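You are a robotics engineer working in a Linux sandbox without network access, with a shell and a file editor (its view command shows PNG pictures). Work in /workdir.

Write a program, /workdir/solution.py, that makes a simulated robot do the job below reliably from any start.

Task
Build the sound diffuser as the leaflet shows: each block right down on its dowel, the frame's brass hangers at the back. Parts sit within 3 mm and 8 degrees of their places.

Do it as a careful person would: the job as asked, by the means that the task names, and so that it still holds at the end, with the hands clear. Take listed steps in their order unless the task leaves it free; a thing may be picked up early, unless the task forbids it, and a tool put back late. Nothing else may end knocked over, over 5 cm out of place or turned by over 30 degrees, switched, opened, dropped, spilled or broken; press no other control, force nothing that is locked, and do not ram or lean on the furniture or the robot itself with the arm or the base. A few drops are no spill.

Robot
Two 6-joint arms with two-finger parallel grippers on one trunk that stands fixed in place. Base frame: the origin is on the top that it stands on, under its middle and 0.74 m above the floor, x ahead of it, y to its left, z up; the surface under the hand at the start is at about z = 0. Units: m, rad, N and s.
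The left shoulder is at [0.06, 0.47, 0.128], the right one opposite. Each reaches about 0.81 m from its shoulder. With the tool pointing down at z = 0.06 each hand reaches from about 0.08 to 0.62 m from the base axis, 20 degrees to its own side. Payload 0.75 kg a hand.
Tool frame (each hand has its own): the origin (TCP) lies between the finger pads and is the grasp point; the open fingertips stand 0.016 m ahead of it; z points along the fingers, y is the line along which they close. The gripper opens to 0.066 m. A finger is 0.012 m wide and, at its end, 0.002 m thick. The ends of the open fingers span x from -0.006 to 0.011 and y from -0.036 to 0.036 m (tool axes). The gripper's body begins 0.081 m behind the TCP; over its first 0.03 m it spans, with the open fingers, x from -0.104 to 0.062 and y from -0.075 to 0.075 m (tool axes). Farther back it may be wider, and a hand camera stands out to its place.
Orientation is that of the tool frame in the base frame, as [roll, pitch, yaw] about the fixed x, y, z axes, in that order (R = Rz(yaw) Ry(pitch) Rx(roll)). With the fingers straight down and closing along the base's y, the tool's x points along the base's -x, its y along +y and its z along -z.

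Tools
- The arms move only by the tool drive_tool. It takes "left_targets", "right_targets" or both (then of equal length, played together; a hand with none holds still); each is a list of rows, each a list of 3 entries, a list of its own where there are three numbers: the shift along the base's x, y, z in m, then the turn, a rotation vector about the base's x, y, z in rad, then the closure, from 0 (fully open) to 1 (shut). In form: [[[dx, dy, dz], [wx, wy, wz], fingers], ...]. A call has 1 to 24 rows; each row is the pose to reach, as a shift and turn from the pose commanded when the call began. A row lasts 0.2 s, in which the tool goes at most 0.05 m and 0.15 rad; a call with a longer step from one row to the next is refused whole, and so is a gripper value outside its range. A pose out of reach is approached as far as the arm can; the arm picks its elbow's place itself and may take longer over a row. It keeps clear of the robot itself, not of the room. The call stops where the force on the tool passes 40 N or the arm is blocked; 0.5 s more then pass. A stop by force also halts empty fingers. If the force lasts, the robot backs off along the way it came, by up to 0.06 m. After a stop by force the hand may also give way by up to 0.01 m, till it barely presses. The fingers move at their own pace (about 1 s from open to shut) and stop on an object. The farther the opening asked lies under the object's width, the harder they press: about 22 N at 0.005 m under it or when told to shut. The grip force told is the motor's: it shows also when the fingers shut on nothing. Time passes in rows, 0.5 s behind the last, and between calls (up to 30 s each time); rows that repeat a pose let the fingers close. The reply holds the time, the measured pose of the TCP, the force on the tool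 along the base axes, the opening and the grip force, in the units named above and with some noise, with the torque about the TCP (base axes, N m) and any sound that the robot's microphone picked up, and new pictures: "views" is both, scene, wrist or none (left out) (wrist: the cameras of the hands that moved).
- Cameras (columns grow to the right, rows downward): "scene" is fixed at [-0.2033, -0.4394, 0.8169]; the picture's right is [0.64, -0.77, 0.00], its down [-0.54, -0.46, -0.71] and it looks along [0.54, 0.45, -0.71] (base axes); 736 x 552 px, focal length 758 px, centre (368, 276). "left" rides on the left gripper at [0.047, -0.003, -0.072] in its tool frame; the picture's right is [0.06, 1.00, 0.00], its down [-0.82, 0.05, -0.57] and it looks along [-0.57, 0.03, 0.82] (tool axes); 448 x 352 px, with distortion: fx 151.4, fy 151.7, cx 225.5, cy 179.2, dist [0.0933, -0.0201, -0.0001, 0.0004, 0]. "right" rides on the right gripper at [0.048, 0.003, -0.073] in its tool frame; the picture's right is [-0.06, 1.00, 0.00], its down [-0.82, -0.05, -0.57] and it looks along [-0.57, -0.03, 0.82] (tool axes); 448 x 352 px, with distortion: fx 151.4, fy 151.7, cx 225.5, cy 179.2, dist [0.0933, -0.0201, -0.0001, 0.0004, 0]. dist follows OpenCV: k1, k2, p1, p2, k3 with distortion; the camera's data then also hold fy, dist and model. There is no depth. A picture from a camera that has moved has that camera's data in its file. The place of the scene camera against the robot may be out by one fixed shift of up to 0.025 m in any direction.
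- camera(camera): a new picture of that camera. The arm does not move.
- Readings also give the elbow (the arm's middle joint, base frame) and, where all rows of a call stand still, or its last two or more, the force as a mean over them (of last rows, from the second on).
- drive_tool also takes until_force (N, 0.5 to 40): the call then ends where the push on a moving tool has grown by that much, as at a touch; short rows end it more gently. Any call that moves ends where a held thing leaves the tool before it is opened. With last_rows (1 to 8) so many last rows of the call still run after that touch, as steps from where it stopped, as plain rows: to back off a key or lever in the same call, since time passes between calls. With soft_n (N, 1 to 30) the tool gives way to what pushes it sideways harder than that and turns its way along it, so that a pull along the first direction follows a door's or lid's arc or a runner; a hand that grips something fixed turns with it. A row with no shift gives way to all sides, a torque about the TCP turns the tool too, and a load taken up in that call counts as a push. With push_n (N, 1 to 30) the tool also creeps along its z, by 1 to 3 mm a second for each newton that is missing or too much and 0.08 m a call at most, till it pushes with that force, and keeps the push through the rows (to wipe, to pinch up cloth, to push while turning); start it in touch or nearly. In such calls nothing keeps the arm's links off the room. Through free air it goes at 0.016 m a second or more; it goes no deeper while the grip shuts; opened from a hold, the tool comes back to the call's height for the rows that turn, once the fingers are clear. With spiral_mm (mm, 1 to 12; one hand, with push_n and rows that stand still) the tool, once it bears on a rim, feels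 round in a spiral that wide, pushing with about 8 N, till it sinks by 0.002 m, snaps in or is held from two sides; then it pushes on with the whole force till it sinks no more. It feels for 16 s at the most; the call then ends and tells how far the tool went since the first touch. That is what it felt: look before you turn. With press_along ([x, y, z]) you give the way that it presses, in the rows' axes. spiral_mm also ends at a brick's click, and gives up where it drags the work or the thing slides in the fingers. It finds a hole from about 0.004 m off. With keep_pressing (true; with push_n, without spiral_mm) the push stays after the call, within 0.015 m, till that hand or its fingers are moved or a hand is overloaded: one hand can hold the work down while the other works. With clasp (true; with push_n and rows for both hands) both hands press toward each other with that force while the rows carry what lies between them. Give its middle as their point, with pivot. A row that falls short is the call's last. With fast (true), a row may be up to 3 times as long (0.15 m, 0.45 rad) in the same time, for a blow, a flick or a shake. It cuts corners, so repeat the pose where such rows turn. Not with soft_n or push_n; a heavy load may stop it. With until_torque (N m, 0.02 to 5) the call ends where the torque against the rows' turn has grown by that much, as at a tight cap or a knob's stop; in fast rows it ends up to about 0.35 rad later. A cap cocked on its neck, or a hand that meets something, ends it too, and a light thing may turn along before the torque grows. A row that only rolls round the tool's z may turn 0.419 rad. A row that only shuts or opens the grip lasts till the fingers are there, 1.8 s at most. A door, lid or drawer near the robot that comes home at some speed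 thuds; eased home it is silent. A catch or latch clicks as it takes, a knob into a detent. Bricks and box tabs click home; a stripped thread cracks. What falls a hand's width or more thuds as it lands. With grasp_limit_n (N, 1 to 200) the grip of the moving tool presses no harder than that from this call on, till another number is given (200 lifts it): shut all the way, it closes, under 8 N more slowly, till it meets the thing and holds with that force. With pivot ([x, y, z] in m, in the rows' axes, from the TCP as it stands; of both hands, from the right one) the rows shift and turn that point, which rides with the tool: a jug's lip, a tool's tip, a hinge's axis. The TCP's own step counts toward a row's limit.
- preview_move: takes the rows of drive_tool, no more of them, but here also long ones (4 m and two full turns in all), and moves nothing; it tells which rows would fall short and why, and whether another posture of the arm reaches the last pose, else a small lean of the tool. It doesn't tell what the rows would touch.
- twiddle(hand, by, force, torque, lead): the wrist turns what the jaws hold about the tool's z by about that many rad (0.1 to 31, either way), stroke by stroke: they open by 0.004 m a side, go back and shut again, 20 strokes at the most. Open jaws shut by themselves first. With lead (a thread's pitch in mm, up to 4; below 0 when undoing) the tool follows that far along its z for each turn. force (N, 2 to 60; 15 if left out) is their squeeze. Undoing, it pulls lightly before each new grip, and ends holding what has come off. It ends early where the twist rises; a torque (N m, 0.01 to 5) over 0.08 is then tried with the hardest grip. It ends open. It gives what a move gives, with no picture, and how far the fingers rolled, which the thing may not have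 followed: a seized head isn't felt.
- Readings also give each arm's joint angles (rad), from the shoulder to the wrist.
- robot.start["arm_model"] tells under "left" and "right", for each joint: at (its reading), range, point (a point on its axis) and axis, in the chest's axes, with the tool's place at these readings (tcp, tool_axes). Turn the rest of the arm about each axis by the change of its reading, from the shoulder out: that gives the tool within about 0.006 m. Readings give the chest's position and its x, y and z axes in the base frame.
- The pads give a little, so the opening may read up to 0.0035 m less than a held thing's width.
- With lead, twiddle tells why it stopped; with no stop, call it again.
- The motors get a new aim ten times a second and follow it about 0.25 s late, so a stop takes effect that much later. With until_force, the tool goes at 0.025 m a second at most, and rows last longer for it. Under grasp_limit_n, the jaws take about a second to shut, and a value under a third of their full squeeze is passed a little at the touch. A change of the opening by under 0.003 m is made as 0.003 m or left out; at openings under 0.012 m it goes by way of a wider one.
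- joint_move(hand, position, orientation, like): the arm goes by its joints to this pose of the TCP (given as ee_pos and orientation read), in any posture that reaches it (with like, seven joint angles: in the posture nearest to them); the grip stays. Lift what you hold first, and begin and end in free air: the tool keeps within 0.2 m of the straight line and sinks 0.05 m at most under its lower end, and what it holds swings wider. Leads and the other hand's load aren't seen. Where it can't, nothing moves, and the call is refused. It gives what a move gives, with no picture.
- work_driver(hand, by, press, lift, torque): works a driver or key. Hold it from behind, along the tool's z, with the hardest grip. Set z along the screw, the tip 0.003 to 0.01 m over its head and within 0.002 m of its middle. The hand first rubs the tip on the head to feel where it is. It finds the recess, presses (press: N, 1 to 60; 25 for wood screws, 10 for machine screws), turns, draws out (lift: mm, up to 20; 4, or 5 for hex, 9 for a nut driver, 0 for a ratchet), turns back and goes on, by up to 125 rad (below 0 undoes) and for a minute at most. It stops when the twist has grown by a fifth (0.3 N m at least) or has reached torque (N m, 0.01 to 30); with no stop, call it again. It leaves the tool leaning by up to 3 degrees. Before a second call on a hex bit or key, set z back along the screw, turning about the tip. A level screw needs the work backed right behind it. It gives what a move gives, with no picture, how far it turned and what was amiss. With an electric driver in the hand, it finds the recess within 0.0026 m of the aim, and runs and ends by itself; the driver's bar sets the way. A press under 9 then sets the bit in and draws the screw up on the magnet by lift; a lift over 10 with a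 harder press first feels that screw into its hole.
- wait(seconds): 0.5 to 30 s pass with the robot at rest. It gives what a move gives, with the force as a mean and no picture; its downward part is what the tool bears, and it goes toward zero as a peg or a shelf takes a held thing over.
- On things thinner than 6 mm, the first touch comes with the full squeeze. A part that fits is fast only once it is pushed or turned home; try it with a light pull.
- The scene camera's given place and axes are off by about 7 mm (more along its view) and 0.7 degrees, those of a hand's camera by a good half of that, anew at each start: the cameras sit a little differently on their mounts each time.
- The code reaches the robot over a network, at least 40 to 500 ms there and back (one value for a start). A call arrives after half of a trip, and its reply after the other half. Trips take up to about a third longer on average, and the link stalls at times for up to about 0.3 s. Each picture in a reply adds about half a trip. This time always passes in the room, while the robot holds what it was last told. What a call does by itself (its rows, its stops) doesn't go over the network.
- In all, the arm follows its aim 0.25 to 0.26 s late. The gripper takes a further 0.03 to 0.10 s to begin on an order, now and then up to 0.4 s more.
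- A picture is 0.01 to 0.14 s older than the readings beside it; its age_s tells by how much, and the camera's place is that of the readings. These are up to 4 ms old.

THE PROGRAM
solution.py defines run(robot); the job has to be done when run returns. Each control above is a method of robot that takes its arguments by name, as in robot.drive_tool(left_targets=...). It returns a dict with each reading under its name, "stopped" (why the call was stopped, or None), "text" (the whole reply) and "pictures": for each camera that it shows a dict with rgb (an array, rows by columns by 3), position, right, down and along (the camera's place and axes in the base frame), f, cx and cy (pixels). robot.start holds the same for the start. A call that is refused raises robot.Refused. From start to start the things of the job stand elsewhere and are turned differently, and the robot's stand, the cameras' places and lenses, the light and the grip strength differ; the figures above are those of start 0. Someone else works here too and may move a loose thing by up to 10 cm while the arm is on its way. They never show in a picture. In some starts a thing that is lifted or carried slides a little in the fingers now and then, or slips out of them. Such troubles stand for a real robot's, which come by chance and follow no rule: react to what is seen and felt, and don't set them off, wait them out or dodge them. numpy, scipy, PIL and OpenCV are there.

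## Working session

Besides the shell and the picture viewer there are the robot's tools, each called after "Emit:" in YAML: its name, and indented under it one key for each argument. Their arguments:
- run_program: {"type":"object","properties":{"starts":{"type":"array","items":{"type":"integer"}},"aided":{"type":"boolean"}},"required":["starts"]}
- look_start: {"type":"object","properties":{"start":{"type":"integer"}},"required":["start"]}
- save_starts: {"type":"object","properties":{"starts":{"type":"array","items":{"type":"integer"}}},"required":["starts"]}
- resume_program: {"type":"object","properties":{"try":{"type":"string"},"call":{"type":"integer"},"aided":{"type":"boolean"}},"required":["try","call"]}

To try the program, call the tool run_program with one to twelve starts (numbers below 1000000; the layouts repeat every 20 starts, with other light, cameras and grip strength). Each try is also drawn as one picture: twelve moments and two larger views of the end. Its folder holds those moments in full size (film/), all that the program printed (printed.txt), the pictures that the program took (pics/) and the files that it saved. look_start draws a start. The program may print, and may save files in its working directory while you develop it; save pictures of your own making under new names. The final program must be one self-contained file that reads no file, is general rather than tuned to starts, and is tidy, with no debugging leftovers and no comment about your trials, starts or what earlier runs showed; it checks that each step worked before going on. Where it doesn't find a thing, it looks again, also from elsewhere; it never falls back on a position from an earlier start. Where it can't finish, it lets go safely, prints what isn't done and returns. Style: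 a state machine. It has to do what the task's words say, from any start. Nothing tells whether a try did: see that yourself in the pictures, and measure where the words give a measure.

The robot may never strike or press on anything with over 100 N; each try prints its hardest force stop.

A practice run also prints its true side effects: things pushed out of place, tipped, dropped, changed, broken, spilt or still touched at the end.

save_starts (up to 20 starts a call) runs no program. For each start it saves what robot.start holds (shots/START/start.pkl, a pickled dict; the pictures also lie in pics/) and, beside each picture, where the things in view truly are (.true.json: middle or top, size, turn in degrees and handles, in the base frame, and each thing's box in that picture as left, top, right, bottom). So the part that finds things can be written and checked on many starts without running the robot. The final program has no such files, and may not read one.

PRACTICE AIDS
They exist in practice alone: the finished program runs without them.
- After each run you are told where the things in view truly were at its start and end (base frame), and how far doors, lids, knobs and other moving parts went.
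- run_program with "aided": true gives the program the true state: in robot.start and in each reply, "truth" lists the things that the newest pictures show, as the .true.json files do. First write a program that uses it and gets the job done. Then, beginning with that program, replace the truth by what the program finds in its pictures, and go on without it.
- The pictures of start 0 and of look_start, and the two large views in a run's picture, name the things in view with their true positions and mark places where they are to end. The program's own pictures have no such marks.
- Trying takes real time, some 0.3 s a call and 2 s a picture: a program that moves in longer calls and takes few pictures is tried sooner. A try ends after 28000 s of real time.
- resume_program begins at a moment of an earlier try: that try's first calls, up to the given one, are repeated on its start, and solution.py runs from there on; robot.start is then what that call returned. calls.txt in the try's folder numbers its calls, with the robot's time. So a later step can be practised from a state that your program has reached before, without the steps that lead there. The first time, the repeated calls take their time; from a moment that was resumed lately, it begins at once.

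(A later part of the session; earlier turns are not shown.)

```bash
cd /workdir && sed -n 1100,1520p solution.py
```

```text
def find_leaflet(model, picture):
    """Finds the foot of the leaflet, which leans on its stand behind the frame, and enters it as an obstacle."""
    xs = np.arange(0.115, 0.4, 0.004) + model.frame.place[0]
    ys = np.arange(-0.4, 0.4, 0.01) + model.frame.place[1]
    pixels, inside = picture.project(np.stack([*np.meshgrid(xs, ys), np.zeros((len(ys), len(xs)))], -1))
    white = cv2.blur(picture.at(picture.paper, pixels) * inside, (5, 1)) > 0.55
    feet = np.c_[xs[white.argmax(1)], ys][white.any(1)]
    best = feet[:0]
    for a, b in itertools.combinations(feet[::3], 2):
        slope = (b[0] - a[0]) / (b[1] - a[1])
        near = feet[abs(feet[:, 0] - a[0] - slope * (feet[:, 1] - a[1])) < 0.008]
        best = near if len(near) > len(best) and abs(slope) < 0.5 else best
    if len(best) >= 12:
        line, middle = np.polyfit(best[:, 1], best[:, 0], 1), (best[0, 1] + best[-1, 1]) / 2
        half = max(0.21, 0.42 - (best[-1, 1] - best[0, 1]) / 2)
        foot = upright(np.polyval(line, middle), middle, 0, -np.arctan(line[0])) @ pose(turn((0, 30 * DEG, 0)))
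        model.fixtures.append(Fixture(foot @ pose(None, (0.045, 0, 0)), box(0.05, half, 0, 0.3)))
    return len(best) >= 12


def overlapping(block, at, others):
    """Whether a block at this pose would stand in another thing."""
    points = carry(at, np.array([(x, y, block.length * z) for x in (-0.014, 0, 0.014) for y in (-0.014, 0, 0.014)
                                 for z in (0.2, 0.5, 0.8)]))
    return any(distance(points, other.pose, other.boxes) < 0 for other in others)


def standing_sightings(kind, picture, middle, reach, others):
    """The poses near the given place at which the picture may show an upright block, with ratings."""
    block, places = Block(kind), grid(middle, reach, 0.005)
    tops = np.c_[places, np.full(len(places), TRAY_Z + block.length)]
    pixels, keep = picture.project(tops)
    keep &= (picture.at(picture.colours, pixels, kind) > 0.5) & (picture.at(picture.covered, pixels) == 0)
    keep &= cast(others, picture.camera[:3, 3], tops)[0] > 1
    poses = upright_poses(places[keep], TRAY_Z, np.arange(6) * 15 * DEG)
    starts = best_poses(poses, ratings(block, poses, picture, 1.8, others), 8, 0.02, 0.2)
    steps = np.diag(spread((0.003, 0.003, 0.002), (0, 0, 0.1)))
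    return [(*polished(block, start, picture, others, steps), kind) for start in starts]


def find_frame(model, arm, picture, yaws):
    """Looks for the frame round where it should be, or ahead of the camera. Gives whether it is found."""
    frame, saved, best = model.frame, model.saved(), (0.72, None)
    new = frame.local is None
    middle = arm.camera[:3, 3] + (0.06, 0, 0) if new else frame.place
    others = [block for block in model.things[1:] if block.parent is not frame]
    for seen in frame_sightings(frame, picture, middle, 0.13, yaws, others):
        if new:
            model.put(frame, None, upright(*seen[:2, 3], 0, yaw_of(seen)), spread((0, 0, 2e-4), (1e-4, 1e-4, 0)))
        if new or arm.registered:
            model.loosen(frame, spread((0.1, 0.1, 0), (0, 0, 1)))
        model.sight(arm, frame, seen)
        best = max(best, (model.confirm(arm, picture, frame, 2.5), model.saved()), key=lambda item: item[0])
        model.restore(saved)
        model.aim(arm, picture)
    if best[1]:
        model.restore(best[1])
        arm.registered = True
    return best[1] is not None


def find_near(model, arm, picture, thing, leeway):
    """Looks for a thing that has shifted a little; the leeway is in its parent's axes. Gives whether it has found
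    a pose that fits plainly better than the present one."""
    saved, before = model.saved(), model.support(arm, picture, thing)
    others = [other for other in model.things if other not in thing.parts]
    axes = np.eye(3) if thing.parent is None else thing.parent.pose[:3, :3]
    seen = polished(thing, thing.pose, picture, others, thing.steps(leeway) @ np.kron(np.eye(2), axes.T))[0]
    model.loosen(thing, 2 * leeway)
    model.sight(arm, thing, seen)
    found = model.confirm(arm, picture, thing, 2.5) > SURE and model.support(arm, picture, thing) > 1.1 * before + 1.5
    if not found:
        model.restore(saved)
    return found


def find_standing(model, arm, picture, middle, reach):
    """Looks for the lost blocks as upright ones, the plainest first. Gives the blocks that it found."""
    found = []
    for least in (0.6, 0.45, 0.35):
        model.aim(arm, picture)
        kinds = {block.kind for block in model.lost}
        others = model.things + model.fixtures
        sightings = [each for kind in kinds for each in standing_sightings(kind, picture, middle, reach, others)]
        for seen, rating, kind in sorted(sightings, key=lambda item: -item[1]):
            block = next((block for block in model.lost if block.kind == kind), None)
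            if rating < least or block is None or overlapping(block, seen, model.things + model.fixtures):
                continue
            saved = model.saved()
            model.put(block, None, upright(*seen[:2, 3], TRAY_Z, yaw_of(seen)),
                      spread((0.03, 0.03, 0.0015), (0.002, 0.002, 0.1)))
            model.sight(arm, block, seen)
            if model.confirm(arm, picture, block, 2.0) > 0.68:
                found.append(block)
            else:
                model.restore(saved)
    return found


def flat_turns():
    """The rotations of a block that stands or lies flat."""
    return ([turn(UP * yaw * DEG) for yaw in range(0, 90, 15)]
            + [turn(UP * yaw * DEG) @ turn((0, np.pi / 2, 0)) for yaw in range(0, 180, 12)])


def tilted_turns():
    """The rotations of a block that leans on something."""
    return [turn(UP * yaw) @ turn((0, tilt * DEG, 0)) @ turn(UP * (roll * DEG - yaw * (tilt < 30)))
            for tilt, count in ((18, 6), (36, 12), (54, 16), (72, 18), (90, 18))
            for yaw in np.arange(count) * 2 * np.pi / count for roll in (0, 22.5, 45, 67.5)
            if tilt < 90 or roll and yaw < np.pi]


def resting_poses(block, room, middle, reach):
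    """Poses of a block that has come to rest near a place: flat ones all over, tilted ones near other things."""
    step, rim = 0.005, 12
    count = round(reach / step) + rim
    places = grid(middle, count * step, step).reshape(2 * count + 1, -1, 2)
    relief = np.maximum(room.heights(places.reshape(-1, 2)), TRAY_Z / 2).reshape(places.shape[:2])
    near = np.ones((2 * round(block.length / 2 / step) + 5,) * 2)
    uneven = cv2.dilate(relief, near) - cv2.erode(relief, near) > 0.008
    rows, columns = np.mgrid[rim:len(places) - rim, rim:len(places) - rim].reshape(2, -1)
    core = np.array([HALF, HALF, block.length / 2]) - 0.004
    skin = lattice(*[(-half, half, round(half / 0.004) + 1) for half in core])
    skin, poses = skin[(abs(skin) > core - 1e-6).any(1)], []
    for rotations, keep in ((flat_turns(), slice(None)), (tilted_turns(), uneven[rows, columns])):
        row, column = rows[keep], columns[keep]
        for rotation in rotations:
            points = skin @ rotation.T
            x, y = np.round(points[:, :2] / step).astype(int).T
            z = (relief[row[:, None] + y, column[:, None] + x] - points[:, 2]).max(1, initial=0) + 0.004
            poses.append(np.tile(pose(rotation), (len(z), 1, 1)))
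            poses[-1][:, :3, 3] = np.c_[places[row, column], z] - rotation[:, 2] * block.length / 2
    return np.concatenate(poses)


def fallen_sightings(model, picture, kind, middle, reach):
    """The poses near the given place at which the picture may show a block in any position, the best first."""
    block, others, eye = Block(kind), model.things + model.fixtures, picture.camera[:3, 3]
    poses = resting_poses(block, Room(model), middle, reach)
    for share in (0.5, 0.15, 0.85):
        points = poses[:, :3, 3] + poses[:, :3, 2] * block.length * share
        pixels, keep = picture.project(points)
        keep &= picture.at(picture.colours, pixels, kind) > 0.5
        if share == 0.5:
            keep &= picture.at(picture.covered, pixels) == 0
            owners = cast(others, eye, points[keep])[1]
            keep[keep] = np.array([other.colour != kind for other in others] + [True])[owners]
        poses = poses[keep]
    poses = poses[np.argsort(-ratings(block, poses, picture, 2.2))[:3000]]
    rated, starts = ratings(block, poses, picture, 2.2, others), []
    for _ in range(10):
        if rated.max(initial=0) > 0.2:
            starts.append(poses[rated.argmax()])
            ends = [poses[:, :3, 3] + poses[:, :3, 2] * block.length * share for share in (0, 1)]
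            rated[sum(length(end - end[rated.argmax()]) for end in ends) < 0.02] = 0
    found = []
    for seen in starts:
        for size in (1.0, 0.5):
            seen, rating = polished(block, seen, picture, others, size * np.diag(spread(0.003, 0.08)))
        if not overlapping(block, seen, others):
            found.append((seen, rating))
    return sorted(found, key=lambda item: -item[1])


def suspects(model, picture, kind):
    """The places at which a picture from above may show a lost block of a kind, the likeliest first."""
    places = []
    for seen, rating in fallen_sightings(model, picture, kind, picture.camera[:3, 3] + (0.06, 0, 0), 0.15):
        place = carry(seen, UP * LENGTHS[kind] / 2)
        if rating > 0.4 and all(length(place - other) > 0.035 for other in places):
            places.append(place)
    return places[:3]


def find_fallen(model, arm, picture, block, place):
    """Looks afresh for a block in any position close to a place. Gives whether it is found."""
    before = model.saved()
    model.lose(block)
    saved, best = model.saved(), (0.68, None)
    model.aim(arm, picture)
    for seen, _ in fallen_sightings(model, picture, block.kind, place, 0.035)[:5]:
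        model.put(block, None, seen, spread(0.005, 0.08))
        best = max(best, (model.confirm(arm, picture, block, 2.5), model.saved()), key=lambda item: item[0])
        model.restore(saved)
    model.restore(best[1] or before)
    return best[1] is not None


def shows_hole(model, picture, end):
    """Whether the picture shows a hole in the end of a block at this pose; None if that end doesn't show."""
    eye, angles = picture.camera[:3, 3], np.arange(12) * np.pi / 6
    circle = np.c_[np.cos(angles), np.sin(angles), 0 * angles]
    middles = lattice((-0.002, 0.002, 3), (-0.002, 0.002, 3), (0, 0, 1))
    points = carry(end, middles[:, None] + np.r_[circle * 0.0015, circle * 0.0075]).reshape(-1, 3)
    pixels, shown = picture.project(points)
    shown &= (cast(model.things, eye, points)[0] > 0.99) & (picture.at(picture.covered, pixels) == 0)
    slant = unit(eye - end[:3, 3]) @ -end[:3, 2]
    if not shown.all() or slant * 2 * DOWEL_RADIUS * picture.focal[0] / length(eye - end[:3, 3]) < 3:
        return None
    light = picture.at(picture.rgb, pixels).sum(1).reshape(len(middles), 2, -1)
    return (light[:, 0].mean(1) < 0.75 * np.percentile(light[:, 1], 25, axis=1)).any()


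# ---------------------------------------------------------------- planning

WIDE, LOOSE = 0.048, 0.045              # the least opening to take a block, and that to let it go
HOVER = 0.022                           # the room under a block or the fingertips before they go down
STANDOFF = 0.006                        # the room between the fingers and a block before they push it
# Points in tool axes on the gripper's body, the box on its back, the camera and the wrist.
PALM = np.vstack([lattice((-0.104, 0.062, 9), (-0.075, 0.075, 8), (-0.111, -0.081, 2)),
                  carry(pose(turn((0, 25 * DEG, 0)), (-0.0825, 0, -0.105)),
                        lattice((-0.028, 0.02, 3), (-0.024, 0.024, 3), (-0.04, 0, 4))),
                  carry(pose(turn((0, -35 * DEG, 0)), (0.047, 0, -0.072)),
                        lattice((-0.014, 0.014, 3), (-0.014, 0.014, 3), (-0.02, 0.004, 2))),
                  lattice((-0.04, 0.04, 3), (-0.04, 0.04, 3), (-0.24, -0.15, 3))])


def hand_points(opening):
    """Points on the outside of a hand in tool axes: the wedges of the fingers, then the rest."""
    fingers = np.vstack([
        lattice((-0.006 - 0.37 * back, 0.011 + 0.2 * back, 3), (0, 0.003 + 0.38 * back + 1.5 * back ** 2, 2),
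                (0, 0, 1)) + (0, opening / 2, 0.0175 - back)
        for back in (0, 0.005, 0.01, 0.016, 0.023, 0.03, 0.04, 0.052, 0.066, 0.08, 0.095)])
    return np.vstack([fingers, fingers * (1, -1, 1), PALM])


def block_points(block, held):
    """Points on a held block in tool axes."""
    return carry(held, lattice((-HALF, HALF, 4), (-HALF, HALF, 4), (0, block.length, 5)))


def grip(lean, height):
    """A block's pose in tool axes when the hand leans so against it and the pads touch it at that height."""
    axes = pointing(0, lean * DEG)
    return inverse(pose(axes, UP * height - axes @ PAD))


def top_grips(block):
    """The grips that can put a block on a dowel, each with a cost. Deep ones are the cheapest."""
    grips = []
    for lean, depth in itertools.product((0, 8, 15, 22, 30), (0.027, 0.0195, 0.016)):
        tip = min(pointing(0, lean * DEG)[2] @ ((x, 0, 0.0175) - PAD) for x in (-0.002, 0.01))
        if depth < block.length - 0.009:
            grips.append((abs(lean - 15) * 0.05 + (0.027 - depth) * 150, grip(lean, block.length - depth - tip)))
    return grips


def turning_grips(block):
    """Grips from all round, to turn a block over. Deep ones near its middle are the cheapest."""
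    aside = max(0.0, block.length / 2 - 0.02)
    grips = [(abs(shift) * 20 + back * 300, pose(None, (0, 0, back)) @ grip(lean, block.length / 2 + shift))
             for lean in range(-180, 180, 10) for shift in {-aside, 0.0, aside} for back in (0.004, 0.01)]
    return [(cost, held) for cost, held in grips if distance(PALM, held, block.boxes) > 0.01]


def quarter_turns(at):
    """The four poses in which a block fills the same place."""
    return [at @ upright(0, 0, 0, k * np.pi / 2) for k in range(4)]


def backed(tool, height):
    """The tool drawn back upwards, but square to the line along which the fingers close."""
    return shifted(tool, unit(UP - tool[:3, 1] * tool[2, 1]) * height)


class Room:
    """The obstacles as they stand now, apart from the things left out."""

    def __init__(self, model, *left_out):
        self.things = [Fixture(thing.pose, *thing.boxes) for thing in model.things + model.fixtures
                       if thing not in left_out and not isinstance(thing.parent, Arm)]
        if model.frame.local is not None and model.frame not in left_out:
            low, high = box(DOWEL_RADIUS, DOWEL_RADIUS, 0, DOWEL)
            self.things.append(Fixture(model.frame.pose, *[(cell_place(cell) + low, cell_place(cell) + high)
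                                                           for cell in CELLS]))
        self.radii = np.array([length(abs(np.array(thing.boxes)).max(1)).max() for thing in self.things])
        self.places = np.array([thing.place for thing in self.things])

    def clearance(self, points, tools, least=0.04, table=True):
        """The least room (up to the given one) round points in tool axes with the tool at each of the poses."""
        for tool in tools:
            moved = carry(tool, points)
            least = min(least, moved[:, 2].min()) if table else least
            for number in np.flatnonzero(length(self.places - tool[:3, 3]) < self.radii + 0.2):
                near = length(moved - self.places[number]) < self.radii[number] + max(least, 0)
                if near.any():
                    least = min(least, distance(moved[near], self.things[number].pose, self.things[number].boxes))
        return least

    def heights(self, places):
        """How high the obstacles stand at these places of the table."""
        sky = np.r_[places.mean(0), 100.0]
        return (1 - np.minimum(cast(self.things, sky, np.c_[places, np.zeros(len(places))])[0], 1)) * sky[2]

    def headroom(self, points, tool, margin):
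        """How far the tool has to rise for the points to be above all that lies near them."""
        for rise in np.arange(0, 0.2, 0.005):
            if self.clearance(points, [raised(tool, rise)]) >= margin:
                return rise
        return 0.2

    def route(self, arm, goal, points, margin=0.02):
        """Paths of postures from the arm's pose to the goal: straight up, across, and straight down."""
        end, best = arm.posture(goal), (-1.0, None)
        if end is None:
            return None
        rises = (0, 0.02, 0.04, 0.06, 0.085, 0.11, 0.14)
        ups, downs = ([arm.line(raised(tool, rise), joints) for rise in rises]
                      for tool, joints in ((arm.pose, arm.joints), (goal, end)))
        ups, downs = ([path for path in paths if path is not None] or [joints[None]]
                      for paths, joints in ((ups, arm.joints), (downs, end)))
        for up, down in sorted(itertools.product(ups, downs), key=lambda both: len(both[0]) + len(both[1])):
            for tuck in (0, 0.25):
                shares = np.linspace(0, 1, int(abs(down[-1] - up[-1]).max() / 0.06) + 3)[:, None]
                swing = up[-1] + shares * (down[-1] - up[-1]) + np.sin(shares * np.pi) * tuck * np.array(
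                    [0, -1, 0.3, 0, 0.7, 0])
                if max(map(arm.elbow_out, swing)) > max(arm.bound, arm.elbow_out(swing[0])) + 0.01:
                    continue
                room = self.clearance(points, [arm.true_chain(joints)[0] for joints in swing])
                if room > best[0]:
                    best = room, [path for path in (up, swing, down[::-1]) if abs(path[-1] - path[0]).max() > 1e-3]
                if room >= margin:
                    return best[1]
        return best[1] if best[0] > 0.004 else None


def access(arm, room, block, at, held, opening, spare=0.0):
    """The cheapest quarter turn in which the arm gets down to a block's pose, and its cost. A plan asks for
    some reach and room to spare."""
    best = None, np.inf
    for quarter, turned in enumerate(quarter_turns(at)):
        tool = turned @ inverse(held)
        if (tool[2, 2] > -0.45 + 10 * spare or abs(tool[2, 1]) > 0.75
                or not FOLDED + spare < arm.stretch(tool) < REACH - spare):
            continue
        clear = room.clearance(hand_points(opening), [backed(tool, rise) for rise in (0, 0.02, 0.05)])
        lowest = carry(tool, PALM)[:, 2].min()
        if clear < 0.001 + 0.35 * spare or lowest < 0.005 + 1.8 * spare:
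            continue
        top = raised(tool, 0.055)
        top = raised(top, spare + max(room.headroom(block_points(block, held), top, HOVER),
                                      room.headroom(hand_points(opening), top, 0.007 + spare)))
        joints = arm.posture(top)
        if (joints is None or arm.stretch(top) > REACH - spare or arm.shuns(tool, top)
                or arm.cramped(arm.line(tool, joints), 30 * spare)):
            continue
        cost = (max(0, 0.01 - clear) * 200 + max(0, 0.03 - lowest) * 80 + max(0, 0.75 + tool[2, 2]) * 8
                + max(0, arm.stretch(top) - 0.54) * 40 + max(0, 0.2 - arm.stretch(tool)) * 100
                + abs(joints[3]) * 0.5 + max(0, 0.4 - joints[4]) * 4 + abs(joints[5]) * 0.3)
        best = min(best, (quarter, cost), key=lambda item: item[1])
    return best


def usable(arm, room, block, at, grips, opening):
    """Those of the grips with which the arm gets down to a block's pose, with that cost added, cheapest first."""
    grips = [(cost + access(arm, room, block, at, held, opening, 0.005)[1], held) for cost, held in grips]
    return sorted([each for each in grips if each[0] < np.inf], key=lambda each: each[0])


def transfers(arm, room, block, start, goal, grips):
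    """Those of the grips with which the arm takes the block from one pose to another, cheapest first."""
    if max(length(at[:3, 3] - arm.shoulder) for at in (start, goal)) > REACH + WRIST:
        return []
    return usable(arm, room, block, start, usable(arm, room, block, goal, grips, LOOSE), WIDE)


def delivering(arm, room, block, goals, grips):
    """Those of the grips with which the arm can put the block down at one of the goals."""
    return [each for each in grips if any(usable(arm, room, block, goal, [each], LOOSE) for goal in goals)]


def resting_places(block, spots):
    """The poses in which a block may be put at free spots: standing, lying, and standing on its head."""
    standing = [spot @ upright(0, 0, 0, yaw) for spot in spots for yaw in (0, np.pi / 4)]
    flat = pose(turn((0, np.pi / 2, 0)), (-block.length / 2, 0, HALF))
    lying = [spot @ upright(0, 0, 0, k * np.pi / 2) @ flat for spot in standing for k in range(4)]
    return standing, lying, [block.flipped(spot) for spot in standing]


def slides(room, ground, block):
    """The level shifts that a block can make without meeting a thing or a tray's edge, the shortest first."""
    core = block_points(block, np.eye(4)) * 0.85 + UP * block.length * 0.075
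    side = unit(min(block.pose[:3, :3].T, key=lambda axis: abs(axis[2])) * (1, 1, 0))
    shifts, on_tray = [], ground.near_stands(carry(block.pose, core), 0.035)
    for eighth in (0, 2, 4, 6, 1, 3, 5, 7):
        for way in np.arange(1, 15) * 0.01:
            shift = turn(UP * eighth * np.pi / 4) @ side * way
            at = shifted(block.pose, shift)
            meets_tray = not on_tray and ground.near_stands(carry(at, core), 0.022)
            if meets_tray or room.clearance(core, [at]) < 0 or at[0, 3] < 0.06:
                break
            shifts.append(shift)
    return [shift for way in (0.03, 0.05, 0.08, 0.11, 0.14) for shift in shifts if np.isclose(length(shift), way)]


def push_way(tool, shift):
    """The tool's poses as it goes down, pushes and rises."""
    end = shifted(tool, shift + unit(shift) * STANDOFF)
    return [raised(tool, 0.07), raised(tool, 0.03), tool, shifted(tool, shift / 2), end, raised(end, 0.07)]


def pushing_pose(arm, room, block, shift):
    """A pose behind a block from which the shut fingers can push it by a shift, or None."""
    hand, heading = hand_points(0.0), np.arctan2(shift[1], shift[0])
    for height, lean, eighth in itertools.product((-0.007, 0.011), (0, 20, 40), (0, 4, 2, 6, 1, 3, 5, 7)):
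        axes = pointing(heading + eighth * np.pi / 4, lean * DEG)
        tool = pose(axes, block.middle + UP * height - axes @ (PAD[0], 0, 0.0175))
        while any(distance(carry(raised(tool, rise), hand), block.pose, block.boxes) < STANDOFF for rise in (0, 0.02)):
            tool = shifted(tool, -0.002 * unit(shift))
        way = push_way(tool, shift)
        if (all(FOLDED < arm.stretch(each) < REACH - 0.005 for each in way) and not arm.shuns(*way)
                and room.clearance(hand, way) > 0.004 and arm.traces(way)):
            return tool
    return None


def frame_ways(frame):
    """Ways for the tool to lift the frame by its two middle dowels, turn it square with its hangers at the
```

```bash
cd /workdir && sed -n 1520,1920p solution.py
```

```text
    """Ways for the tool to lift the frame by its two middle dowels, turn it square with its hangers at the
    back and put it down. Each is a list of poses; those that move it least come first."""
    start, angle = frame.pose, wrapped(-np.pi / 2 - yaw_of(frame.pose))
    for nearer, spin, side in itertools.product((0, 0.02, 0.04), (angle, angle - np.sign(angle) * 2 * np.pi), (1, -1)):
        axes = pointing(side * np.pi / 2, 0)
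        tool = pose(axes, UP * (FLOOR_Z + 0.0125) - axes @ PAD)
        lifted = [upright(start[0, 3] - nearer, start[1, 3], 0.03, yaw_of(start) + spin * share)
                  for share in np.linspace(0, 1, 9)]
        yield [at @ tool for at in [start, raised(start, 0.03)] + lifted]


def passes(frame, cell):
    """The heights at which a block meets something on its way down to a cell. With each comes the offset from
    the dowel that leaves the most room there, and that the taller neighbours allow."""
    offsets, rooms = grid(np.zeros(2), 0.0018, 0.0003), []
    for other, block in frame.seated.items():
        step = np.array([other[1] - cell[1], cell[0] - other[0]])
        if abs(step).max() == 1:
            rooms.append((block.length, np.where(step, PITCH - 2 * HALF - offsets * step, -1).max(1)))
    result = []
    for height in sorted({top for top, _ in rooms}, reverse=True):
        ahead = np.min([room for top, room in rooms if top == height], axis=0)
        squeeze = sum(np.minimum(room + 0.0002, 0) for top, room in rooms if top > height)
        result.append((height, offsets[(np.minimum(ahead, 0.0026) + 3 * squeeze - 0.2 * length(offsets)).argmax()]))
    return result + [(DOWEL, np.zeros(2))]


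class Ground:
    """Where a block may be stood: where pictures have shown the bare table, and where blocks stood at first."""

    def __init__(self):
        self.points = lattice((0.05, 0.6, 56), (-0.8, 0.8, 161), (0, 0, 1)).reshape(56, 161, 3)
        self.bare = np.zeros((56, 161), np.uint8)
        self.stands = []

    def watch(self, picture):
        pixels, shown = picture.project(self.points)
        shown &= (picture.at(picture.covered, pixels) == 0) & (length(self.points - picture.camera[:3, 3]) < 0.45)
        self.bare[shown] = picture.at(picture.table, pixels)[shown] > 0.5

    def near_stands(self, points, reach):
        return any(length((points - stand)[:, :2]).min() < reach for stand in self.stands)

    def extent(self, side):
        """How far the table has been seen to go to one side."""
        return (self.points[0, self.bare.sum(0) >= 5, 1] * side).max(initial=0)

    def spots(self, room, arms):
        """Free places that lie apart from each other. Those with more room and nearer the arms come first."""
        free = cv2.blur(self.bare.astype(np.float32), (9, 9), borderType=cv2.BORDER_CONSTANT) > 0.96
        places = np.vstack([self.points[::2, ::2][free[::2, ::2]]] + self.stands)
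        rooms = np.array([room.clearance(UP[None] * 0.02, [pose(None, place)], 0.09, False) for place in places])
        ways = np.max([abs(length(places - arm.shoulder) - 0.38) for arm in arms], axis=0)
        rated = np.where(rooms > 0.045, 1 + 2 * rooms - ways, 0)
        return best_poses(np.array([pose(None, place) for place in places]), rated, 6, 0.06, 0)


# ---------------------------------------------------------------- driving

class Setback(Exception):
    """A step did not work out."""


class Body:
    """The robot as the job uses it. One arm works at a time; it moves by true poses and keeps the model up to date."""

    def __init__(self, robot):
        self.robot = robot
        self.arms = [Arm(name, robot.start) for name in ("left", "right")]
        self.model = Model(self.arms)
        self.ground = Ground()
        self.picture = None
        self.stopped = None

    @property
    def load(self):
        """The block in the working hand, or None."""
        return next((block for block in self.model.blocks if block.parent is self.arm), None)

    def nearest_arms(self, thing):
        return sorted(self.arms, key=lambda arm: length(arm.shoulder - thing.place))

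    def take_in(self, reply):
        arm = self.arm
        self.model.read(reply)
        self.stopped = reply.get("stopped")
        if "out of reach" in reply.get("text", ""):
            self.stopped = "out of reach"
            arm.mark_dead_end()
        data = reply.get("pictures", {}).get(arm.name)
        if data:
            first = arm.table is None
            if first:
                arm.table = table_colour(data["rgb"])
            self.picture = Picture(data, arm.table)
            if first:
                find_fingers(self.model, arm, self.picture)
            self.model.aim(arm, self.picture)

    def send(self, commands, look=False):
        """Drives through commanded poses. Gives whether it got to their end without a stop."""
        arm = self.arm
        rows = [arm.command]
        for command in commands:
            step = gap(command, rows[-1])
            parts = int(max(length(step[:3]) / 0.048, length(step[3:]) / 0.145)) + 1
            rows += [nudged(rows[-1], step * (k + 1) / parts) for k in range(parts)]
        for first in range(1, len(rows), 24):
            steps = [gap(row, arm.command) for row in rows[first:first + 24]]
            targets = [[step[:3].tolist(), step[3:].tolist(), arm.closure] for step in steps]
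            views = {"views": "wrist"} if look and first + 24 >= len(rows) else {}
            self.take_in(self.robot.drive_tool(**{arm.name + "_targets": targets}, **views))
            arm.command = nudged(arm.command, steps[-1])
            if self.stopped:
                for each in self.arms:
                    each.halted()
                return False
        return True

    def follow(self, paths, speed=0.04, look=False, free=True):
        """Drives along paths of postures. A free move is one that should touch nothing."""
        arm = self.arm
        arm.way = arm.joints, paths[-1][-1] if paths else arm.joints
        commands = [command for path in paths for command in arm.commands(path, speed)] or [arm.command]
        if not self.send(commands + commands[-1:], look):
            raise Setback("the %s arm was stopped: %s" % (arm.name, self.stopped))
        if self.load and abs(arm.opening - 2 * HALF) > 0.008:
            raise Setback("the block has left the fingers")
        if free and paths:
            arm.learn_trail()
            if arm.miss() > 0.03:
                raise Setback("the %s arm has not arrived" % arm.name)

    def move(self, goal, speed=0.03, **options):
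        """Moves the tool straight to the goal."""
        path = self.arm.line(goal, self.arm.joints)
        if path is None:
            raise Setback("the %s arm does not reach that far" % self.arm.name)
        self.follow([path], speed, **options)

    def travel(self, goal, look=False):
        """Moves the tool to the goal over all obstacles."""
        arm, block = self.arm, self.load
        points = hand_points(max(arm.opening, FULL_OPENING * (1 - arm.closure)))
        if block:
            points = np.vstack([points, block_points(block, block.local)])
        paths = Room(self.model).route(arm, goal, points)
        if paths is None:
            raise Setback("the %s arm finds no way" % arm.name)
        self.follow(paths, look=look)

    def set_opening(self, opening):
        self.arm.closure = 1 - opening / FULL_OPENING
        self.send([self.arm.command_for(self.arm.joints)] * 2)

    def lower_to_touch(self, depth):
        """Lowers the tool by that much at most, till it meets something."""
        arm = self.arm
        rows = [[[0.0, 0.0, -way], [0.0, 0.0, 0.0], arm.closure] for way in np.linspace(0, depth, 13)[1:].tolist()]
        self.take_in(self.robot.drive_tool(**{arm.name + "_targets": rows}, until_force=8))
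        arm.halted()

    def park(self, arm):
        """Takes an arm out of the other one's way, unless it is there."""
        self.arm = arm
        if arm.pose[1, 3] * arm.side < 0.36 or arm.pose[2, 3] < 0.18:
            self.travel(pose(pointing(0, 0), (0.27, 0.42 * arm.side, 0.25)))

    def use(self, arm):
        self.park(self.arms[arm is self.arms[0]])
        self.arm = arm

    def keep_over_table(self):
        """Keeps the working arm from going out past the end of the table, where a wall may be."""
        arm = self.arm
        end = max(self.ground.extent(arm.side), arm.bound + 0.08)
        arm.bound = end - 0.08
        self.model.fixtures.append(Fixture(upright(0.2, (end + 0.04) * arm.side, 0, 0), box(0.5, 0.05, 0, 0.6)))

    def free_at(self, goal, room):
        """Whether the open hand can be at a pose with reach and room to spare."""
        if self.arm.stretch(goal) > REACH - 0.012 or room.clearance(hand_points(FULL_OPENING), [goal]) < 0.018:
            return False
        return self.arm.posture(goal) is not None and not self.arm.shuns(goal)

    def view(self, x, y, z, yaw=0.0, lean=0.0):
        """A pose above the table, or the nearest one at which the hand is free."""
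        room, shifts = Room(self.model), lattice((-0.21, 0.21, 29), (-0.21, 0.21, 29), (0, 0.09, 4))
        for shift in shifts[length(shifts).argsort()]:
            goal = pose(pointing(yaw, lean), shift + (x, y, z))
            if self.free_at(goal, room):
                return goal
        raise Setback("the %s arm gets no view of a place" % self.arm.name)

    def lookout(self, *where):
        """Takes in a picture from above the table."""
        self.travel(self.view(*where), look=True)
        self.watch()
        self.ground.watch(self.picture)

    def gaze(self, target, normal, distances, leans=(0, 20, 35)):
        """Takes in a picture of a point from as nearly along a normal as may be. Gives whether it could."""
        arm, room, views = self.arm, Room(self.model), []
        for yaw, lean, way in itertools.product(np.arange(-6, 6) * 30 * DEG, leans, distances):
            axes = pointing(yaw, lean * DEG)
            goal = pose(axes, target - axes @ (arm.mount[:3, 3] + UP * way))
            eye = target - axes[:, 2] * way
            hidden = cast(self.model.things, eye, target + lattice(*[(-0.012, 0.012, 2)] * 3))[0] < 1 - 0.03 / way
            views.append((axes[:, 2] @ normal + 3 * way + 0.05 * abs(yaw) + hidden.mean(), goal))
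        for _, goal in sorted(views, key=lambda view: view[0])[:60]:
            if self.free_at(goal, room):
                self.travel(goal, look=True)
                self.watch()
                return True
        return False

    def watch(self):
        return self.model.watch(self.arm, self.picture)

    def match(self, thing, *leeways, enough=SURE):
        """The share of a thing's edges that the last picture shows. While that is not enough, the thing is
        looked for within one leeway after another."""
        for leeway in leeways:
            if (thing.match or 0) < enough and find_near(self.model, self.arm, self.picture, thing, leeway):
                self.watch()
        return thing.match or 0

    def sees(self, thing, *leeways, enough=SURE):
        """Takes in the last picture. Gives whether it shows a thing within the leeways of where it should be."""
        self.watch()
        return self.match(thing, *leeways, enough=enough) >= SURE


# ---------------------------------------------------------------- the job

SLID = spread((0.001, 0.0003, 0.001), (0.3 * DEG, 1.2 * DEG, 0.5 * DEG))    # how a block may shift in the fingers
PUSHED = spread((0.001, 0.001, 0), (0, 0, 0.4 * DEG))                       # and the frame when it is touched
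ASTRAY = spread((0.004, 0.004, 0), (0, 0, 4 * DEG)), spread(0.003, 6 * DEG)  # and a loose block: flat, or tipped
FEELERS = np.array([(0, 0), (0, 0), (1, 0), (-1, 0), (0, 1), (0, -1)]) * 0.001
BLOCKED = 5.5                   # the push in N at which a block stands on something
PATIENCE = 20                   # setbacks and detours with no block seated, after which the job is given up
DOWEL_SPAN = PITCH + 2 * DOWEL_RADIUS


class Job(Body):
    """The state machine. Each state is a method that gives the next one."""

    def __init__(self, robot):
        super().__init__(robot)
        self.frame = self.model.frame
        self.block = self.held = None   # the block to be taken, with its planned pose in tool axes,
        self.cell = self.spot = None    # and where that goes: to a cell, or else to a pose on the table
        self.quarter = 0                # the quarter turn in which the block is taken or put
        self.last_seen = np.array([0.3, 0.0, 0.0])
        self.fruitless = 0              # setbacks and detours since a block was last seated
        self.fumbles = 0                # setbacks with the block that is in the hand
        self.inspected = False

    def run(self):
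        state = self.survey
        while state and self.fruitless < PATIENCE + 6:
            try:
                state = state()
            except (Setback, self.robot.Refused, ValueError) as trouble:
                print("Setback:", trouble)
                self.fruitless += 1
                self.fumbles += 1
                if state in (self.grasp, self.shove) and self.block in self.model.loose:
                    self.arm.mark_dead_end()
                state = self.recover
        self.report()

    # ---- looking round

    def survey(self):
        """Finds the frame with each arm's camera, and with it the arm's errors; then the leaflet and the blocks."""
        for arm in self.arms:
            self.use(arm)
            self.locate_frame()
            x, y = self.frame.place[:2]
            if arm is self.arms[0]:
                self.read_hangers()
                self.lookout(x - 0.02, y + 0.02, 0.2, 0, 25 * DEG)
                find_leaflet(self.model, self.picture)
            self.lookout(x, y + 0.05 * arm.side, 0.2, -arm.side * 70 * DEG, 15 * DEG)
            for ahead, aside in ((-0.03, 0.27), (0.03, 0.23), (0.07, 0.31)):
                self.scan(x + ahead, y + aside * arm.side)
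            self.keep_over_table()
        self.ground.stands = [block.place for block in self.model.loose]
        return self.search

    def locate_frame(self):
        """Looks for the frame from one place after another, at last in every direction."""
        known = self.frame.local is not None
        x, y = self.frame.place[:2] if known else (0.28, 0.07)
        yaw = yaw_of(self.frame.pose) if known else -np.pi / 2
        for widest in (24, 88):
            for ahead, aside in ((0.01, 0.02), (-0.06, 0), (0.07, 0), (0, 0.08), (0, -0.08), (-0.11, 0.03)):
                self.travel(self.view(x + ahead, y + aside * self.arm.side, 0.25), look=True)
                if find_frame(self.model, self.arm, self.picture, yaw + np.arange(-widest, widest + 1, 4) * DEG):
                    self.watch()
                    return
        raise Setback("the frame is not to be seen")

    def read_hangers(self):
        """Looks on which side the bare frame's hangers are."""
        x, y = self.frame.place[:2]
        votes = np.zeros(2)
        for ahead in (0.03, -0.03, 0.09):
            self.lookout(x + ahead, y, 0.22)
            votes += hanger_votes(self.frame, self.picture)
            if abs(votes[1] - votes[0]) > 0.05:
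                break
        if votes[1] > votes[0]:
            self.frame.local = self.frame.local @ upright(0, 0, 0, np.pi)

    def forget_missing(self):
        """Forgets the loose blocks near the hand that the last picture should show and doesn't. Gives them."""
        missing = [block for block in self.model.loose if block.match is not None and block.match < 0.42
                   and length((block.place - self.arm.camera[:3, 3])[:2]) < 0.2]
        for block in missing:
            self.model.lose(block)
        return missing

    def scan(self, x, y):
        """Looks down near a place. Forgets the loose blocks that are gone, and finds those that stand there.
        Doubtful ones get a second look, and so do those of bare wood: a patch of the table may pass for one."""
        self.lookout(x, y, 0.24)
        self.forget_missing()
        picture = self.picture
        found = find_standing(self.model, self.arm, picture, picture.camera[:3, 3] + (0.05, 0, 0), 0.17)
        if found:
            self.watch()
        for block in [block for block in found if block.colour == WOOD or (block.match or 0) < 0.85]:
            self.lookout(*block.place[:2], 0.18)
            if (block.match or 0) < SURE:
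                self.model.lose(block)
        return picture

    def search(self):
        """Looks for lost blocks, first where the last one was seen and then all over the table."""
        border = self.frame.place[1] - 0.06
        places = sorted(itertools.product((0.14, 0.28, 0.4), np.arange(-0.37, 0.5, 0.14)), key=lambda place: (
            length(place - self.last_seen[:2]) + 0.15 * ((place[1] < border) != (self.last_seen[1] < border))))
        first = self.last_seen[:2] - (turn(UP * 2.4 * self.fruitless) @ (0.02, 0, 0))[:2]
        for x, y in [first] + places:
            if not self.model.lost:
                break
            self.use(self.arms[int(y < border)])
            lost, picture = self.model.lost, self.scan(x, y)
            for block in [block for block in lost if block not in self.model.lost]:
                self.examine(block, block.middle)
            for kind in {block.kind for block in self.model.lost}:
                for place in suspects(self.model, picture, kind):
                    for block in [block for block in self.model.lost if block.kind == kind][:1]:
                        self.examine(block, place)
        return self.choose

    def examine(self, block, place):
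        """Looks closely how a block lies at a place. Then checks it from the side, and finds the end with the hole."""
        if not self.gaze(place, UP, (0.17, 0.21, 0.25)):
            return
        if (block.match or 0) < SURE:
            self.model.lose(block)
        if not find_fallen(self.model, self.arm, self.picture, block, place):
            return
        for end in sorted((block.pose, block.flipped(block.pose)), key=lambda end: end[2, 2]):
            if end[2, 2] < 0.3 and self.gaze(end[:3, 3], -end[:3, 2], (0.13, 0.16, 0.2), (20, 35, 50)):
                if (block.match or 0) < 0.72:
                    self.model.lose(block)
                    return
                if self.read_hole(block) is not None:
                    return

    def read_hole(self, block):
        """Swaps a block's ends if the last picture shows that its hole is in the other one. Gives whether it
        had to, or None if the picture shows neither end."""
        for is_top, end in enumerate((block.pose, block.flipped(block.pose))):
            hole = shows_hole(self.model, self.picture, end)
            if hole is not None:
                swap = hole == is_top
                if swap:
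                    self.model.put(block, None, block.flipped(block.pose), spread(0.001, 1 * DEG))
                return swap
        return None

    # ---- turning the frame

    def turn_frame(self):
        """Lifts the bare frame by its two middle dowels and turns it till the hangers are at the back."""
        frame, model = self.frame, self.model
        self.use(self.nearest_arms(frame)[0])
        arm, room = self.arm, Room(model, frame)
        outline = np.vstack([rectangle(FRAME_OUTER, z, 0.01)[0] for z in (0, RIM_Z)])
        for way in frame_ways(frame):
            held = inverse(way[0]) @ frame.pose
            if arm.traces(way) and room.clearance(np.vstack([carry(held, outline), PALM]), way[1:]) > 0.006:
                break
        else:
            raise Setback("the frame has no room to turn")
```

```bash
cd /workdir && sed -n 1920,2314p solution.py
```

```text
            raise Setback("the frame has no room to turn")
        arm.closure = 0.0
        for height in (0.06, 0.02):
            self.travel(raised(frame.pose @ inverse(held), height), look=True)
            if not self.sees(frame, 4 * PUSHED):
                raise Setback("the frame is not where it was")
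        self.move(frame.pose @ inverse(held), speed=0.01)
        self.set_opening(0.0)
        if abs(arm.opening - DOWEL_SPAN) > 0.005:
            raise Setback("the fingers have missed the dowels")
        model.put(frame, arm, held, np.zeros(6))
        for tool in way[1:]:
            self.move(tool, free=False)
        return self.lower_frame

    def lower_frame(self):
        """Puts the frame down where it hangs, and looks how it lies."""
        arm, frame = self.arm, self.frame
        held, flat = frame.local, upright(*frame.place[:2], 0, yaw_of(frame.pose))
        self.model.put(frame, None, flat, spread((0.01, 0.01, 2e-4), (1e-4, 1e-4, 0.05)))
        if abs(arm.opening - DOWEL_SPAN) < 0.005:
            self.move(flat @ inverse(held), speed=0.006, free=False)
        self.set_opening(FULL_OPENING)
        self.move(raised(arm.pose, 0.06), free=False)
        self.locate_frame()
        self.read_hangers()
        self.fruitless += 1
        return self.choose

    # ---- choosing the next move

    def cell_pose(self, cell):
        return self.frame.pose @ pose(None, cell_place(cell))

    def open_cells(self, kind):
        return [cell for cell in CELLS if cell not in self.frame.seated and LEAFLET[cell[0]][cell[1]] == kind]

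    def hangers_at_back(self):
        return abs(wrapped(yaw_of(self.frame.pose) + np.pi / 2)) < 25 * DEG

    def in_frame(self, block):
        """Whether a part of a loose block lies over the inside of the frame."""
        points = block_points(block, inverse(self.frame.pose) @ block.pose)
        return (abs(points[:, :2]) < FRAME_INNER).all(1).any()

    def choose(self):
        """Picks the next move: a block of the leaflet's present step to a cell, or else a detour."""
        kinds = [kind for kind in range(4) if self.open_cells(kind)]
        if self.fruitless >= PATIENCE:
            return self.finish
        if not kinds:
            return self.inspect
        if not self.frame.seated and not self.hangers_at_back():
            return self.turn_frame
        due = [block for block in self.model.loose if block.kind == kinds[0]]
        strays = [block for block in self.model.loose if self.in_frame(block)]
        blocks = strays or due
        if not blocks:
            raise Setback("no %s block is to be seen" % NAMES[kinds[0]])
        if len(strays) < 2 and self.plan_seating([block for block in blocks if block in due]):
            return self.approach
        self.fruitless += 1
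        if any(self.plan_detour(block) for block in blocks) or any(self.plan_clearing(block) for block in blocks):
            return self.approach
        if any(self.plan_shove(block) for block in blocks):
            return self.shove
        if self.forget_dead_ends():
            return self.choose
        for block in blocks:
            self.last_seen = block.place
            self.model.lose(block)
        raise Setback("no arm gets at the %s block" % NAMES[blocks[0].kind])

    def forget_dead_ends(self):
        """Lets the arms try everything again. Gives whether they had ruled out anything."""
        count = sum(len(arm.dead_ends) for arm in self.arms)
        for arm in self.arms:
            arm.dead_ends.clear()
        return count > 0

    def adopt(self, arm, block, grips, cell, spot):
        """Takes up a plan with the first of the grips, if there is any."""
        if grips:
            self.use(arm)
            self.block, self.held, self.cell, self.spot = block, grips[0][1], cell, spot
        return bool(grips)

    def plan_seating(self, blocks):
        """Plans to take one of the blocks straight to a cell. Each arm begins on its own side."""
        def rank(option):
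            arm, block, cell = option
            return ((block.place[1] - self.frame.place[1]) * arm.side < 0, arm is not self.arm,
                    -self.cell_pose(cell)[1, 3] * arm.side, block.place[0])

        options = [(arm, block, cell) for arm in self.arms for block in blocks for cell in self.open_cells(block.kind)]
        return any(self.adopt(arm, block, transfers(arm, Room(self.model, block), block, block.pose,
                                                    self.cell_pose(cell), top_grips(block)), cell, None)
                   for arm, block, cell in sorted(options, key=rank))

    def plan_detour(self, block, hindered=None):
        """Plans to put a block where an arm can take it a stage further: from its head to its side, from there
        to its foot, and from there to a cell. A block that hinders another only has to get away from that."""
        room = Room(self.model, block)
        spots = [spot for arms in (self.arms, self.arms[:1], self.arms[1:]) for spot in self.ground.spots(room, arms)
                 if not hindered or length(spot[:3, 3] - hindered.middle) > 0.14]
        grips = top_grips(block) if tilt_of(block.pose) < 10 * DEG else turning_grips(block)
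        taking = [(arm, usable(arm, room, block, block.pose, grips, WIDE)) for arm in self.nearest_arms(block)]
        if not any(grips for _, grips in taking):
            return False
        goals = [self.cell_pose(cell) for cell in self.open_cells(block.kind)]
        for places, next_grips in zip(resting_places(block, spots), (top_grips, turning_grips, turning_grips)):
            onward = [(arm, delivering(arm, room, block, goals, next_grips(block))) for arm in self.arms]
            goals = []
            for spot in places:
                if hindered or any(usable(arm, room, block, spot, grips, WIDE) for arm, grips in onward):
                    goals.append(spot)
                    if any(self.adopt(arm, block, usable(arm, room, block, spot, grips, LOOSE), None, spot)
                           for arm, grips in taking):
                        return True
        return False

    def plan_clearing(self, block):
        """Plans to take away a neighbour that keeps the hands from a block."""
        others = sorted(self.model.loose, key=lambda other: length(other.middle - block.middle))[1:5]
        grips, tried = top_grips(block) + turning_grips(block), []
        for gone in itertools.chain(*(itertools.combinations(others, count) for count in range(5))):
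            room = Room(self.model, block, *gone)
            if any(usable(arm, room, block, block.pose, grips, WIDE) for arm in self.arms):
                if not gone or any(self.plan_detour(other, block) for other in gone if other not in tried):
                    return bool(gone)
                tried += gone
        return False

    def plan_shove(self, block):
        """Plans to push a block that the hands can't take till they have ample room, or else a little way."""
        room, grips = Room(self.model, block), turning_grips(block)[::5]
        shifts = slides(room, self.ground, block)
        roomy = (shift for shift in shifts
                 if any(usable(arm, room, block, shifted(block.pose, shift), grips, FULL_OPENING) for arm in self.arms))
        for shift in itertools.chain(roomy, shifts):
            for arm in self.nearest_arms(block):
                tool = pushing_pose(arm, room, block, shift)
                if tool is not None:
                    return self.adopt(arm, block, [(0, inverse(tool) @ block.pose)], None, shifted(block.pose, shift))
        return False

    def shove(self):
        """Pushes the block with the shut fingers. Where it has got to is then found out afresh."""
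        block, shift = self.block, self.spot[:3, 3] - self.block.place
        self.set_opening(0.0)
        for stage in range(3):
            way = push_way(block.pose @ inverse(self.held), shift)
            (self.move if stage else self.travel)(way[stage], look=True)
            self.watch()
        self.last_seen = block.middle + shift
        self.model.lose(block)
        self.move(way[-2], speed=0.008, free=False)
        self.move(way[-3], speed=0.01, free=False)
        return self.recover

    # ---- taking a block

    def grip_pose(self, height=0.0):
        return backed(quarter_turns(self.block.pose)[self.quarter] @ inverse(self.held), height)

    def approach(self):
        """Goes above the block and checks that it and its neighbours are still there."""
        arm, block, room = self.arm, self.block, Room(self.model, self.block)
        self.last_seen = block.place
        self.quarter = access(arm, room, block, block.pose, self.held, WIDE)[0]
        if self.quarter is None:
            raise Setback("the hand has no room at the block")
        spare = room.clearance(hand_points(WIDE), [self.grip_pose()]) - (WIDE / 2 - HALF)
        arm.closure = 1 - (WIDE + np.clip(spare, 0, 0.012)) / FULL_OPENING
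        self.travel(self.grip_pose(0.055), look=True)
        self.check_target(0.008)
        if self.read_hole(block):
            raise Setback("the block is the wrong way round")
        if self.forget_missing():
            raise Setback("another block is not where it was")
        return self.grasp

    def check_target(self, tolerance):
        """Makes sure that the last picture shows the block to be taken about where it seemed to be. After many
        setbacks a poorer likeness has to do."""
        block, before = self.block, self.block.pose
        self.watch()
        share = self.match(block, *ASTRAY, enough=0.74)
        if share < SURE - 0.006 * self.fruitless or apart(block.pose, before, 0.06) > tolerance:
            self.model.lose(block)
            raise Setback("the block is not where it seemed to be")

    def grasp(self):
        """Goes down by sight, shuts the fingers and lifts the block."""
        arm, block, model = self.arm, self.block, self.model
        for height in (0.032, 0.0):
            self.move(self.grip_pose(height), look=True)
            self.check_target(0.005)
        if apart(self.grip_pose(), arm.pose, 0.06) > 0.002:
            self.move(self.grip_pose())
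        if apart(self.grip_pose(), arm.pose, 0.06) > 0.005:
            raise Setback("the fingers do not get to the block")
        self.set_opening(0.0)
        if abs(arm.opening - 2 * HALF) > 0.004:
            raise Setback("the fingers have missed the block")
        held = inverse(arm.pose) @ quarter_turns(block.pose)[self.quarter]
        held[1, 3] = 0
        model.put(block, arm, held, spread(0.002, 2 * DEG))
        self.fumbles = 0
        rise = Room(model).headroom(block_points(block, held), arm.pose, HOVER)
        self.move(raised(arm.pose, max(rise, 0.03)), look=True)
        self.check_block()
        return self.bring

    # ---- putting it down

    def goal(self):
        return quarter_turns(self.spot if self.cell is None else self.cell_pose(self.cell))[self.quarter]

    def put_pose(self, height, offset=(0, 0)):
        return shifted(self.goal(), self.frame.pose[:3, :2] @ offset + UP * height) @ inverse(self.block.local)

    def misfit(self, offset=(0, 0)):
        """How the held block lies against its goal."""
        return gap(self.block.pose, shifted(self.goal(), self.frame.pose[:3, :2] @ offset))

    def check_block(self):
        """Takes in the last picture, and makes sure of how the block sits in the fingers."""
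        self.model.loosen(self.block, SLID)
        self.watch()
        if self.match(self.block, 4 * SLID, 10 * SLID, enough=0.88) < 0.5:
            raise Setback("the block is not in the fingers as it was")

    def check_both(self):
        """Likewise, and makes sure of the frame if the block is on its way into it."""
        self.model.loosen(self.frame, PUSHED)
        self.check_block()
        if self.cell and self.match(self.frame, 4 * PUSHED) < SURE:
            raise Setback("the frame is not where it was")

    def bring(self):
        """Carries the block till it hovers over its goal."""
        arm, block, room = self.arm, self.block, Room(self.model)
        self.quarter = 0
        self.quarter = access(arm, room, block, self.goal(), block.local, LOOSE)[0]
        if self.quarter is None:
            return self.stow
        rise = room.headroom(block_points(block, block.local), self.put_pose(0), HOVER)
        self.travel(self.put_pose(max(rise, HOVER)), look=True)
        self.check_both()
        return self.insert if self.cell else self.set_down

    def line_up(self, height, offset):
        """Brings the block's foot to a height, and by sight to an offset from the dowel."""
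        for attempt in range(6):
            self.move(self.put_pose(height, offset), speed=0.01, look=attempt == 0)
            if attempt == 0:
                self.check_both()
            misfit = self.misfit(offset)
            if length(misfit[:2]) < 0.0012 + 0.0003 * attempt and length(misfit[3:]) < (1 + 0.3 * attempt) * DEG:
                return
        raise Setback("the block does not come into line")

    def push_past(self, height, offset):
        """Lowers the block gently. Gives whether its foot gets under the height."""
        for beyond in (0.003, 0.006, 0.009):
            self.move(self.put_pose(height - beyond, offset), speed=0.005, free=False)
            if self.misfit()[2] < height:
                return True
            if self.arm.force[2] > BLOCKED:
                break
        self.move(raised(self.arm.pose, 0.007), speed=0.005, free=False)
        return False

    def insert(self):
        """Takes the block down past its neighbours' tops and onto the dowel, a short push at a time."""
        for height, offset in passes(self.frame, self.cell):
            for feeler in FEELERS:
                self.line_up(height + 0.005, offset + feeler)
                if self.push_past(height - 0.0035, offset + feeler):
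                    break
            else:
                raise Setback("the block does not go down")
        return self.press

    def press(self):
        """Pushes the block down to the frame's floor."""
        for depth in (0.004, 0.007, 0.01):
            self.move(self.put_pose(-depth), speed=0.006, free=False, look=True)
            self.check_both()
            if self.misfit()[2] < 0.0016:
                return self.release
        raise Setback("the block sticks on its dowel")

    def set_down(self):
        self.line_up(0.008, np.zeros(2))
        self.move(self.put_pose(-0.003), speed=0.005, free=False)
        return self.release

    def release(self):
        """Lets go, withdraws and checks how the block stands."""
        arm, block, model, goal = self.arm, self.block, self.model, self.goal()
        self.last_seen = goal[:3, 3]
        self.set_opening(LOOSE)
        if self.cell:
            model.seat(block, self.cell, goal)
            model.loosen(self.frame, PUSHED)
        else:
            model.put(block, None, goal, spread(0.001, 1 * DEG))
        self.move(raised(arm.pose, 0.045), look=True)
        seen, misfit = self.sees(block, spread(0.002, 3 * DEG)), self.misfit()
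        if not seen or self.cell and (length(misfit[:3]) > 0.003 or length(misfit[3:]) > 5 * DEG):
            model.lose(block)
            raise Setback("the block is not where it was put")
        if self.cell:
            self.fruitless = 0
            self.forget_dead_ends()
        return self.choose

    # ---- trouble, and the end

    def recover(self):
        """Gets the hand clear and finds out how things stand."""
        arm, model = self.arm, self.model
        if self.frame.parent is arm:
            return self.lower_frame
        if self.load and abs(arm.opening - 2 * HALF) > 0.008:
            self.last_seen = self.load.middle
            model.lose(self.load)
        if self.load and self.fumbles > 4:
            return self.let_go
        if not self.load and arm.opening > 0.004:
            self.set_opening(np.clip(arm.opening + 0.004, LOOSE, FULL_OPENING))
        for rise in np.arange(0.17 - arm.pose[2, 3], 0.005, -0.02):
            if arm.line(raised(arm.pose, rise), arm.joints) is not None:
                self.move(raised(arm.pose, rise), free=False)
                break
        if not self.load:
            arm.closure = min(arm.closure, 1 - LOOSE / FULL_OPENING)
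        if self.load and (self.fumbles > 2 or self.fruitless >= PATIENCE):
            return self.stow
        if self.fruitless >= PATIENCE:
            return self.finish
        if not all(each.registered for each in self.arms):
            return self.survey
        self.locate_frame()
        return self.bring if self.load else self.search

    def stow(self):
        """Finds a place on the table for a held block that doesn't get to its goal."""
        block, room = self.block, Room(self.model)
        self.cell = None
        self.fruitless += 1
        for self.spot in itertools.chain(*resting_places(block, self.ground.spots(room, [self.arm]))):
            if usable(self.arm, room, block, self.spot, [(0, block.local)], LOOSE):
                return self.bring
        return self.let_go

    def let_go(self):
        """The last resort with a held block: lowers it over a free spot till it touches, and opens the fingers."""
        arm, block = self.arm, self.block
        for spot in self.ground.spots(Room(self.model), [arm]):
            with contextlib.suppress(Setback):
                self.travel(shifted(arm.pose, (spot[:3, 3] - block.middle) * (1, 1, 0)))
                break
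        self.last_seen = block.middle
        self.lower_to_touch(block_points(block, block.pose)[:, 2].min() + 0.005)
        self.model.lose(block)
        self.set_opening(LOOSE)
        return self.recover

    def inspect(self):
        """Looks at the whole diffuser from above."""
        self.lookout(*self.frame.place[:2], 0.24)
        if self.match(self.frame, 4 * PUSHED) < SURE:
            raise Setback("the diffuser does not look as it should")
        self.inspected = True
        return self.finish

    def finish(self):
        for arm in self.arms:
            self.park(arm)

    def report(self):
        """Prints what is not done."""
        if self.frame.local is None or not self.hangers_at_back():
            print("Not done: the frame does not lie with its hangers at the back.")
        for kind, name in enumerate(NAMES):
            if self.open_cells(kind):
                print("Not done: %d of the %s blocks." % (len(self.open_cells(kind)), name))
        print("The diffuser is built." if self.inspected else "The diffuser has not passed the last look.")


def run(robot):
    Job(robot).run()
```

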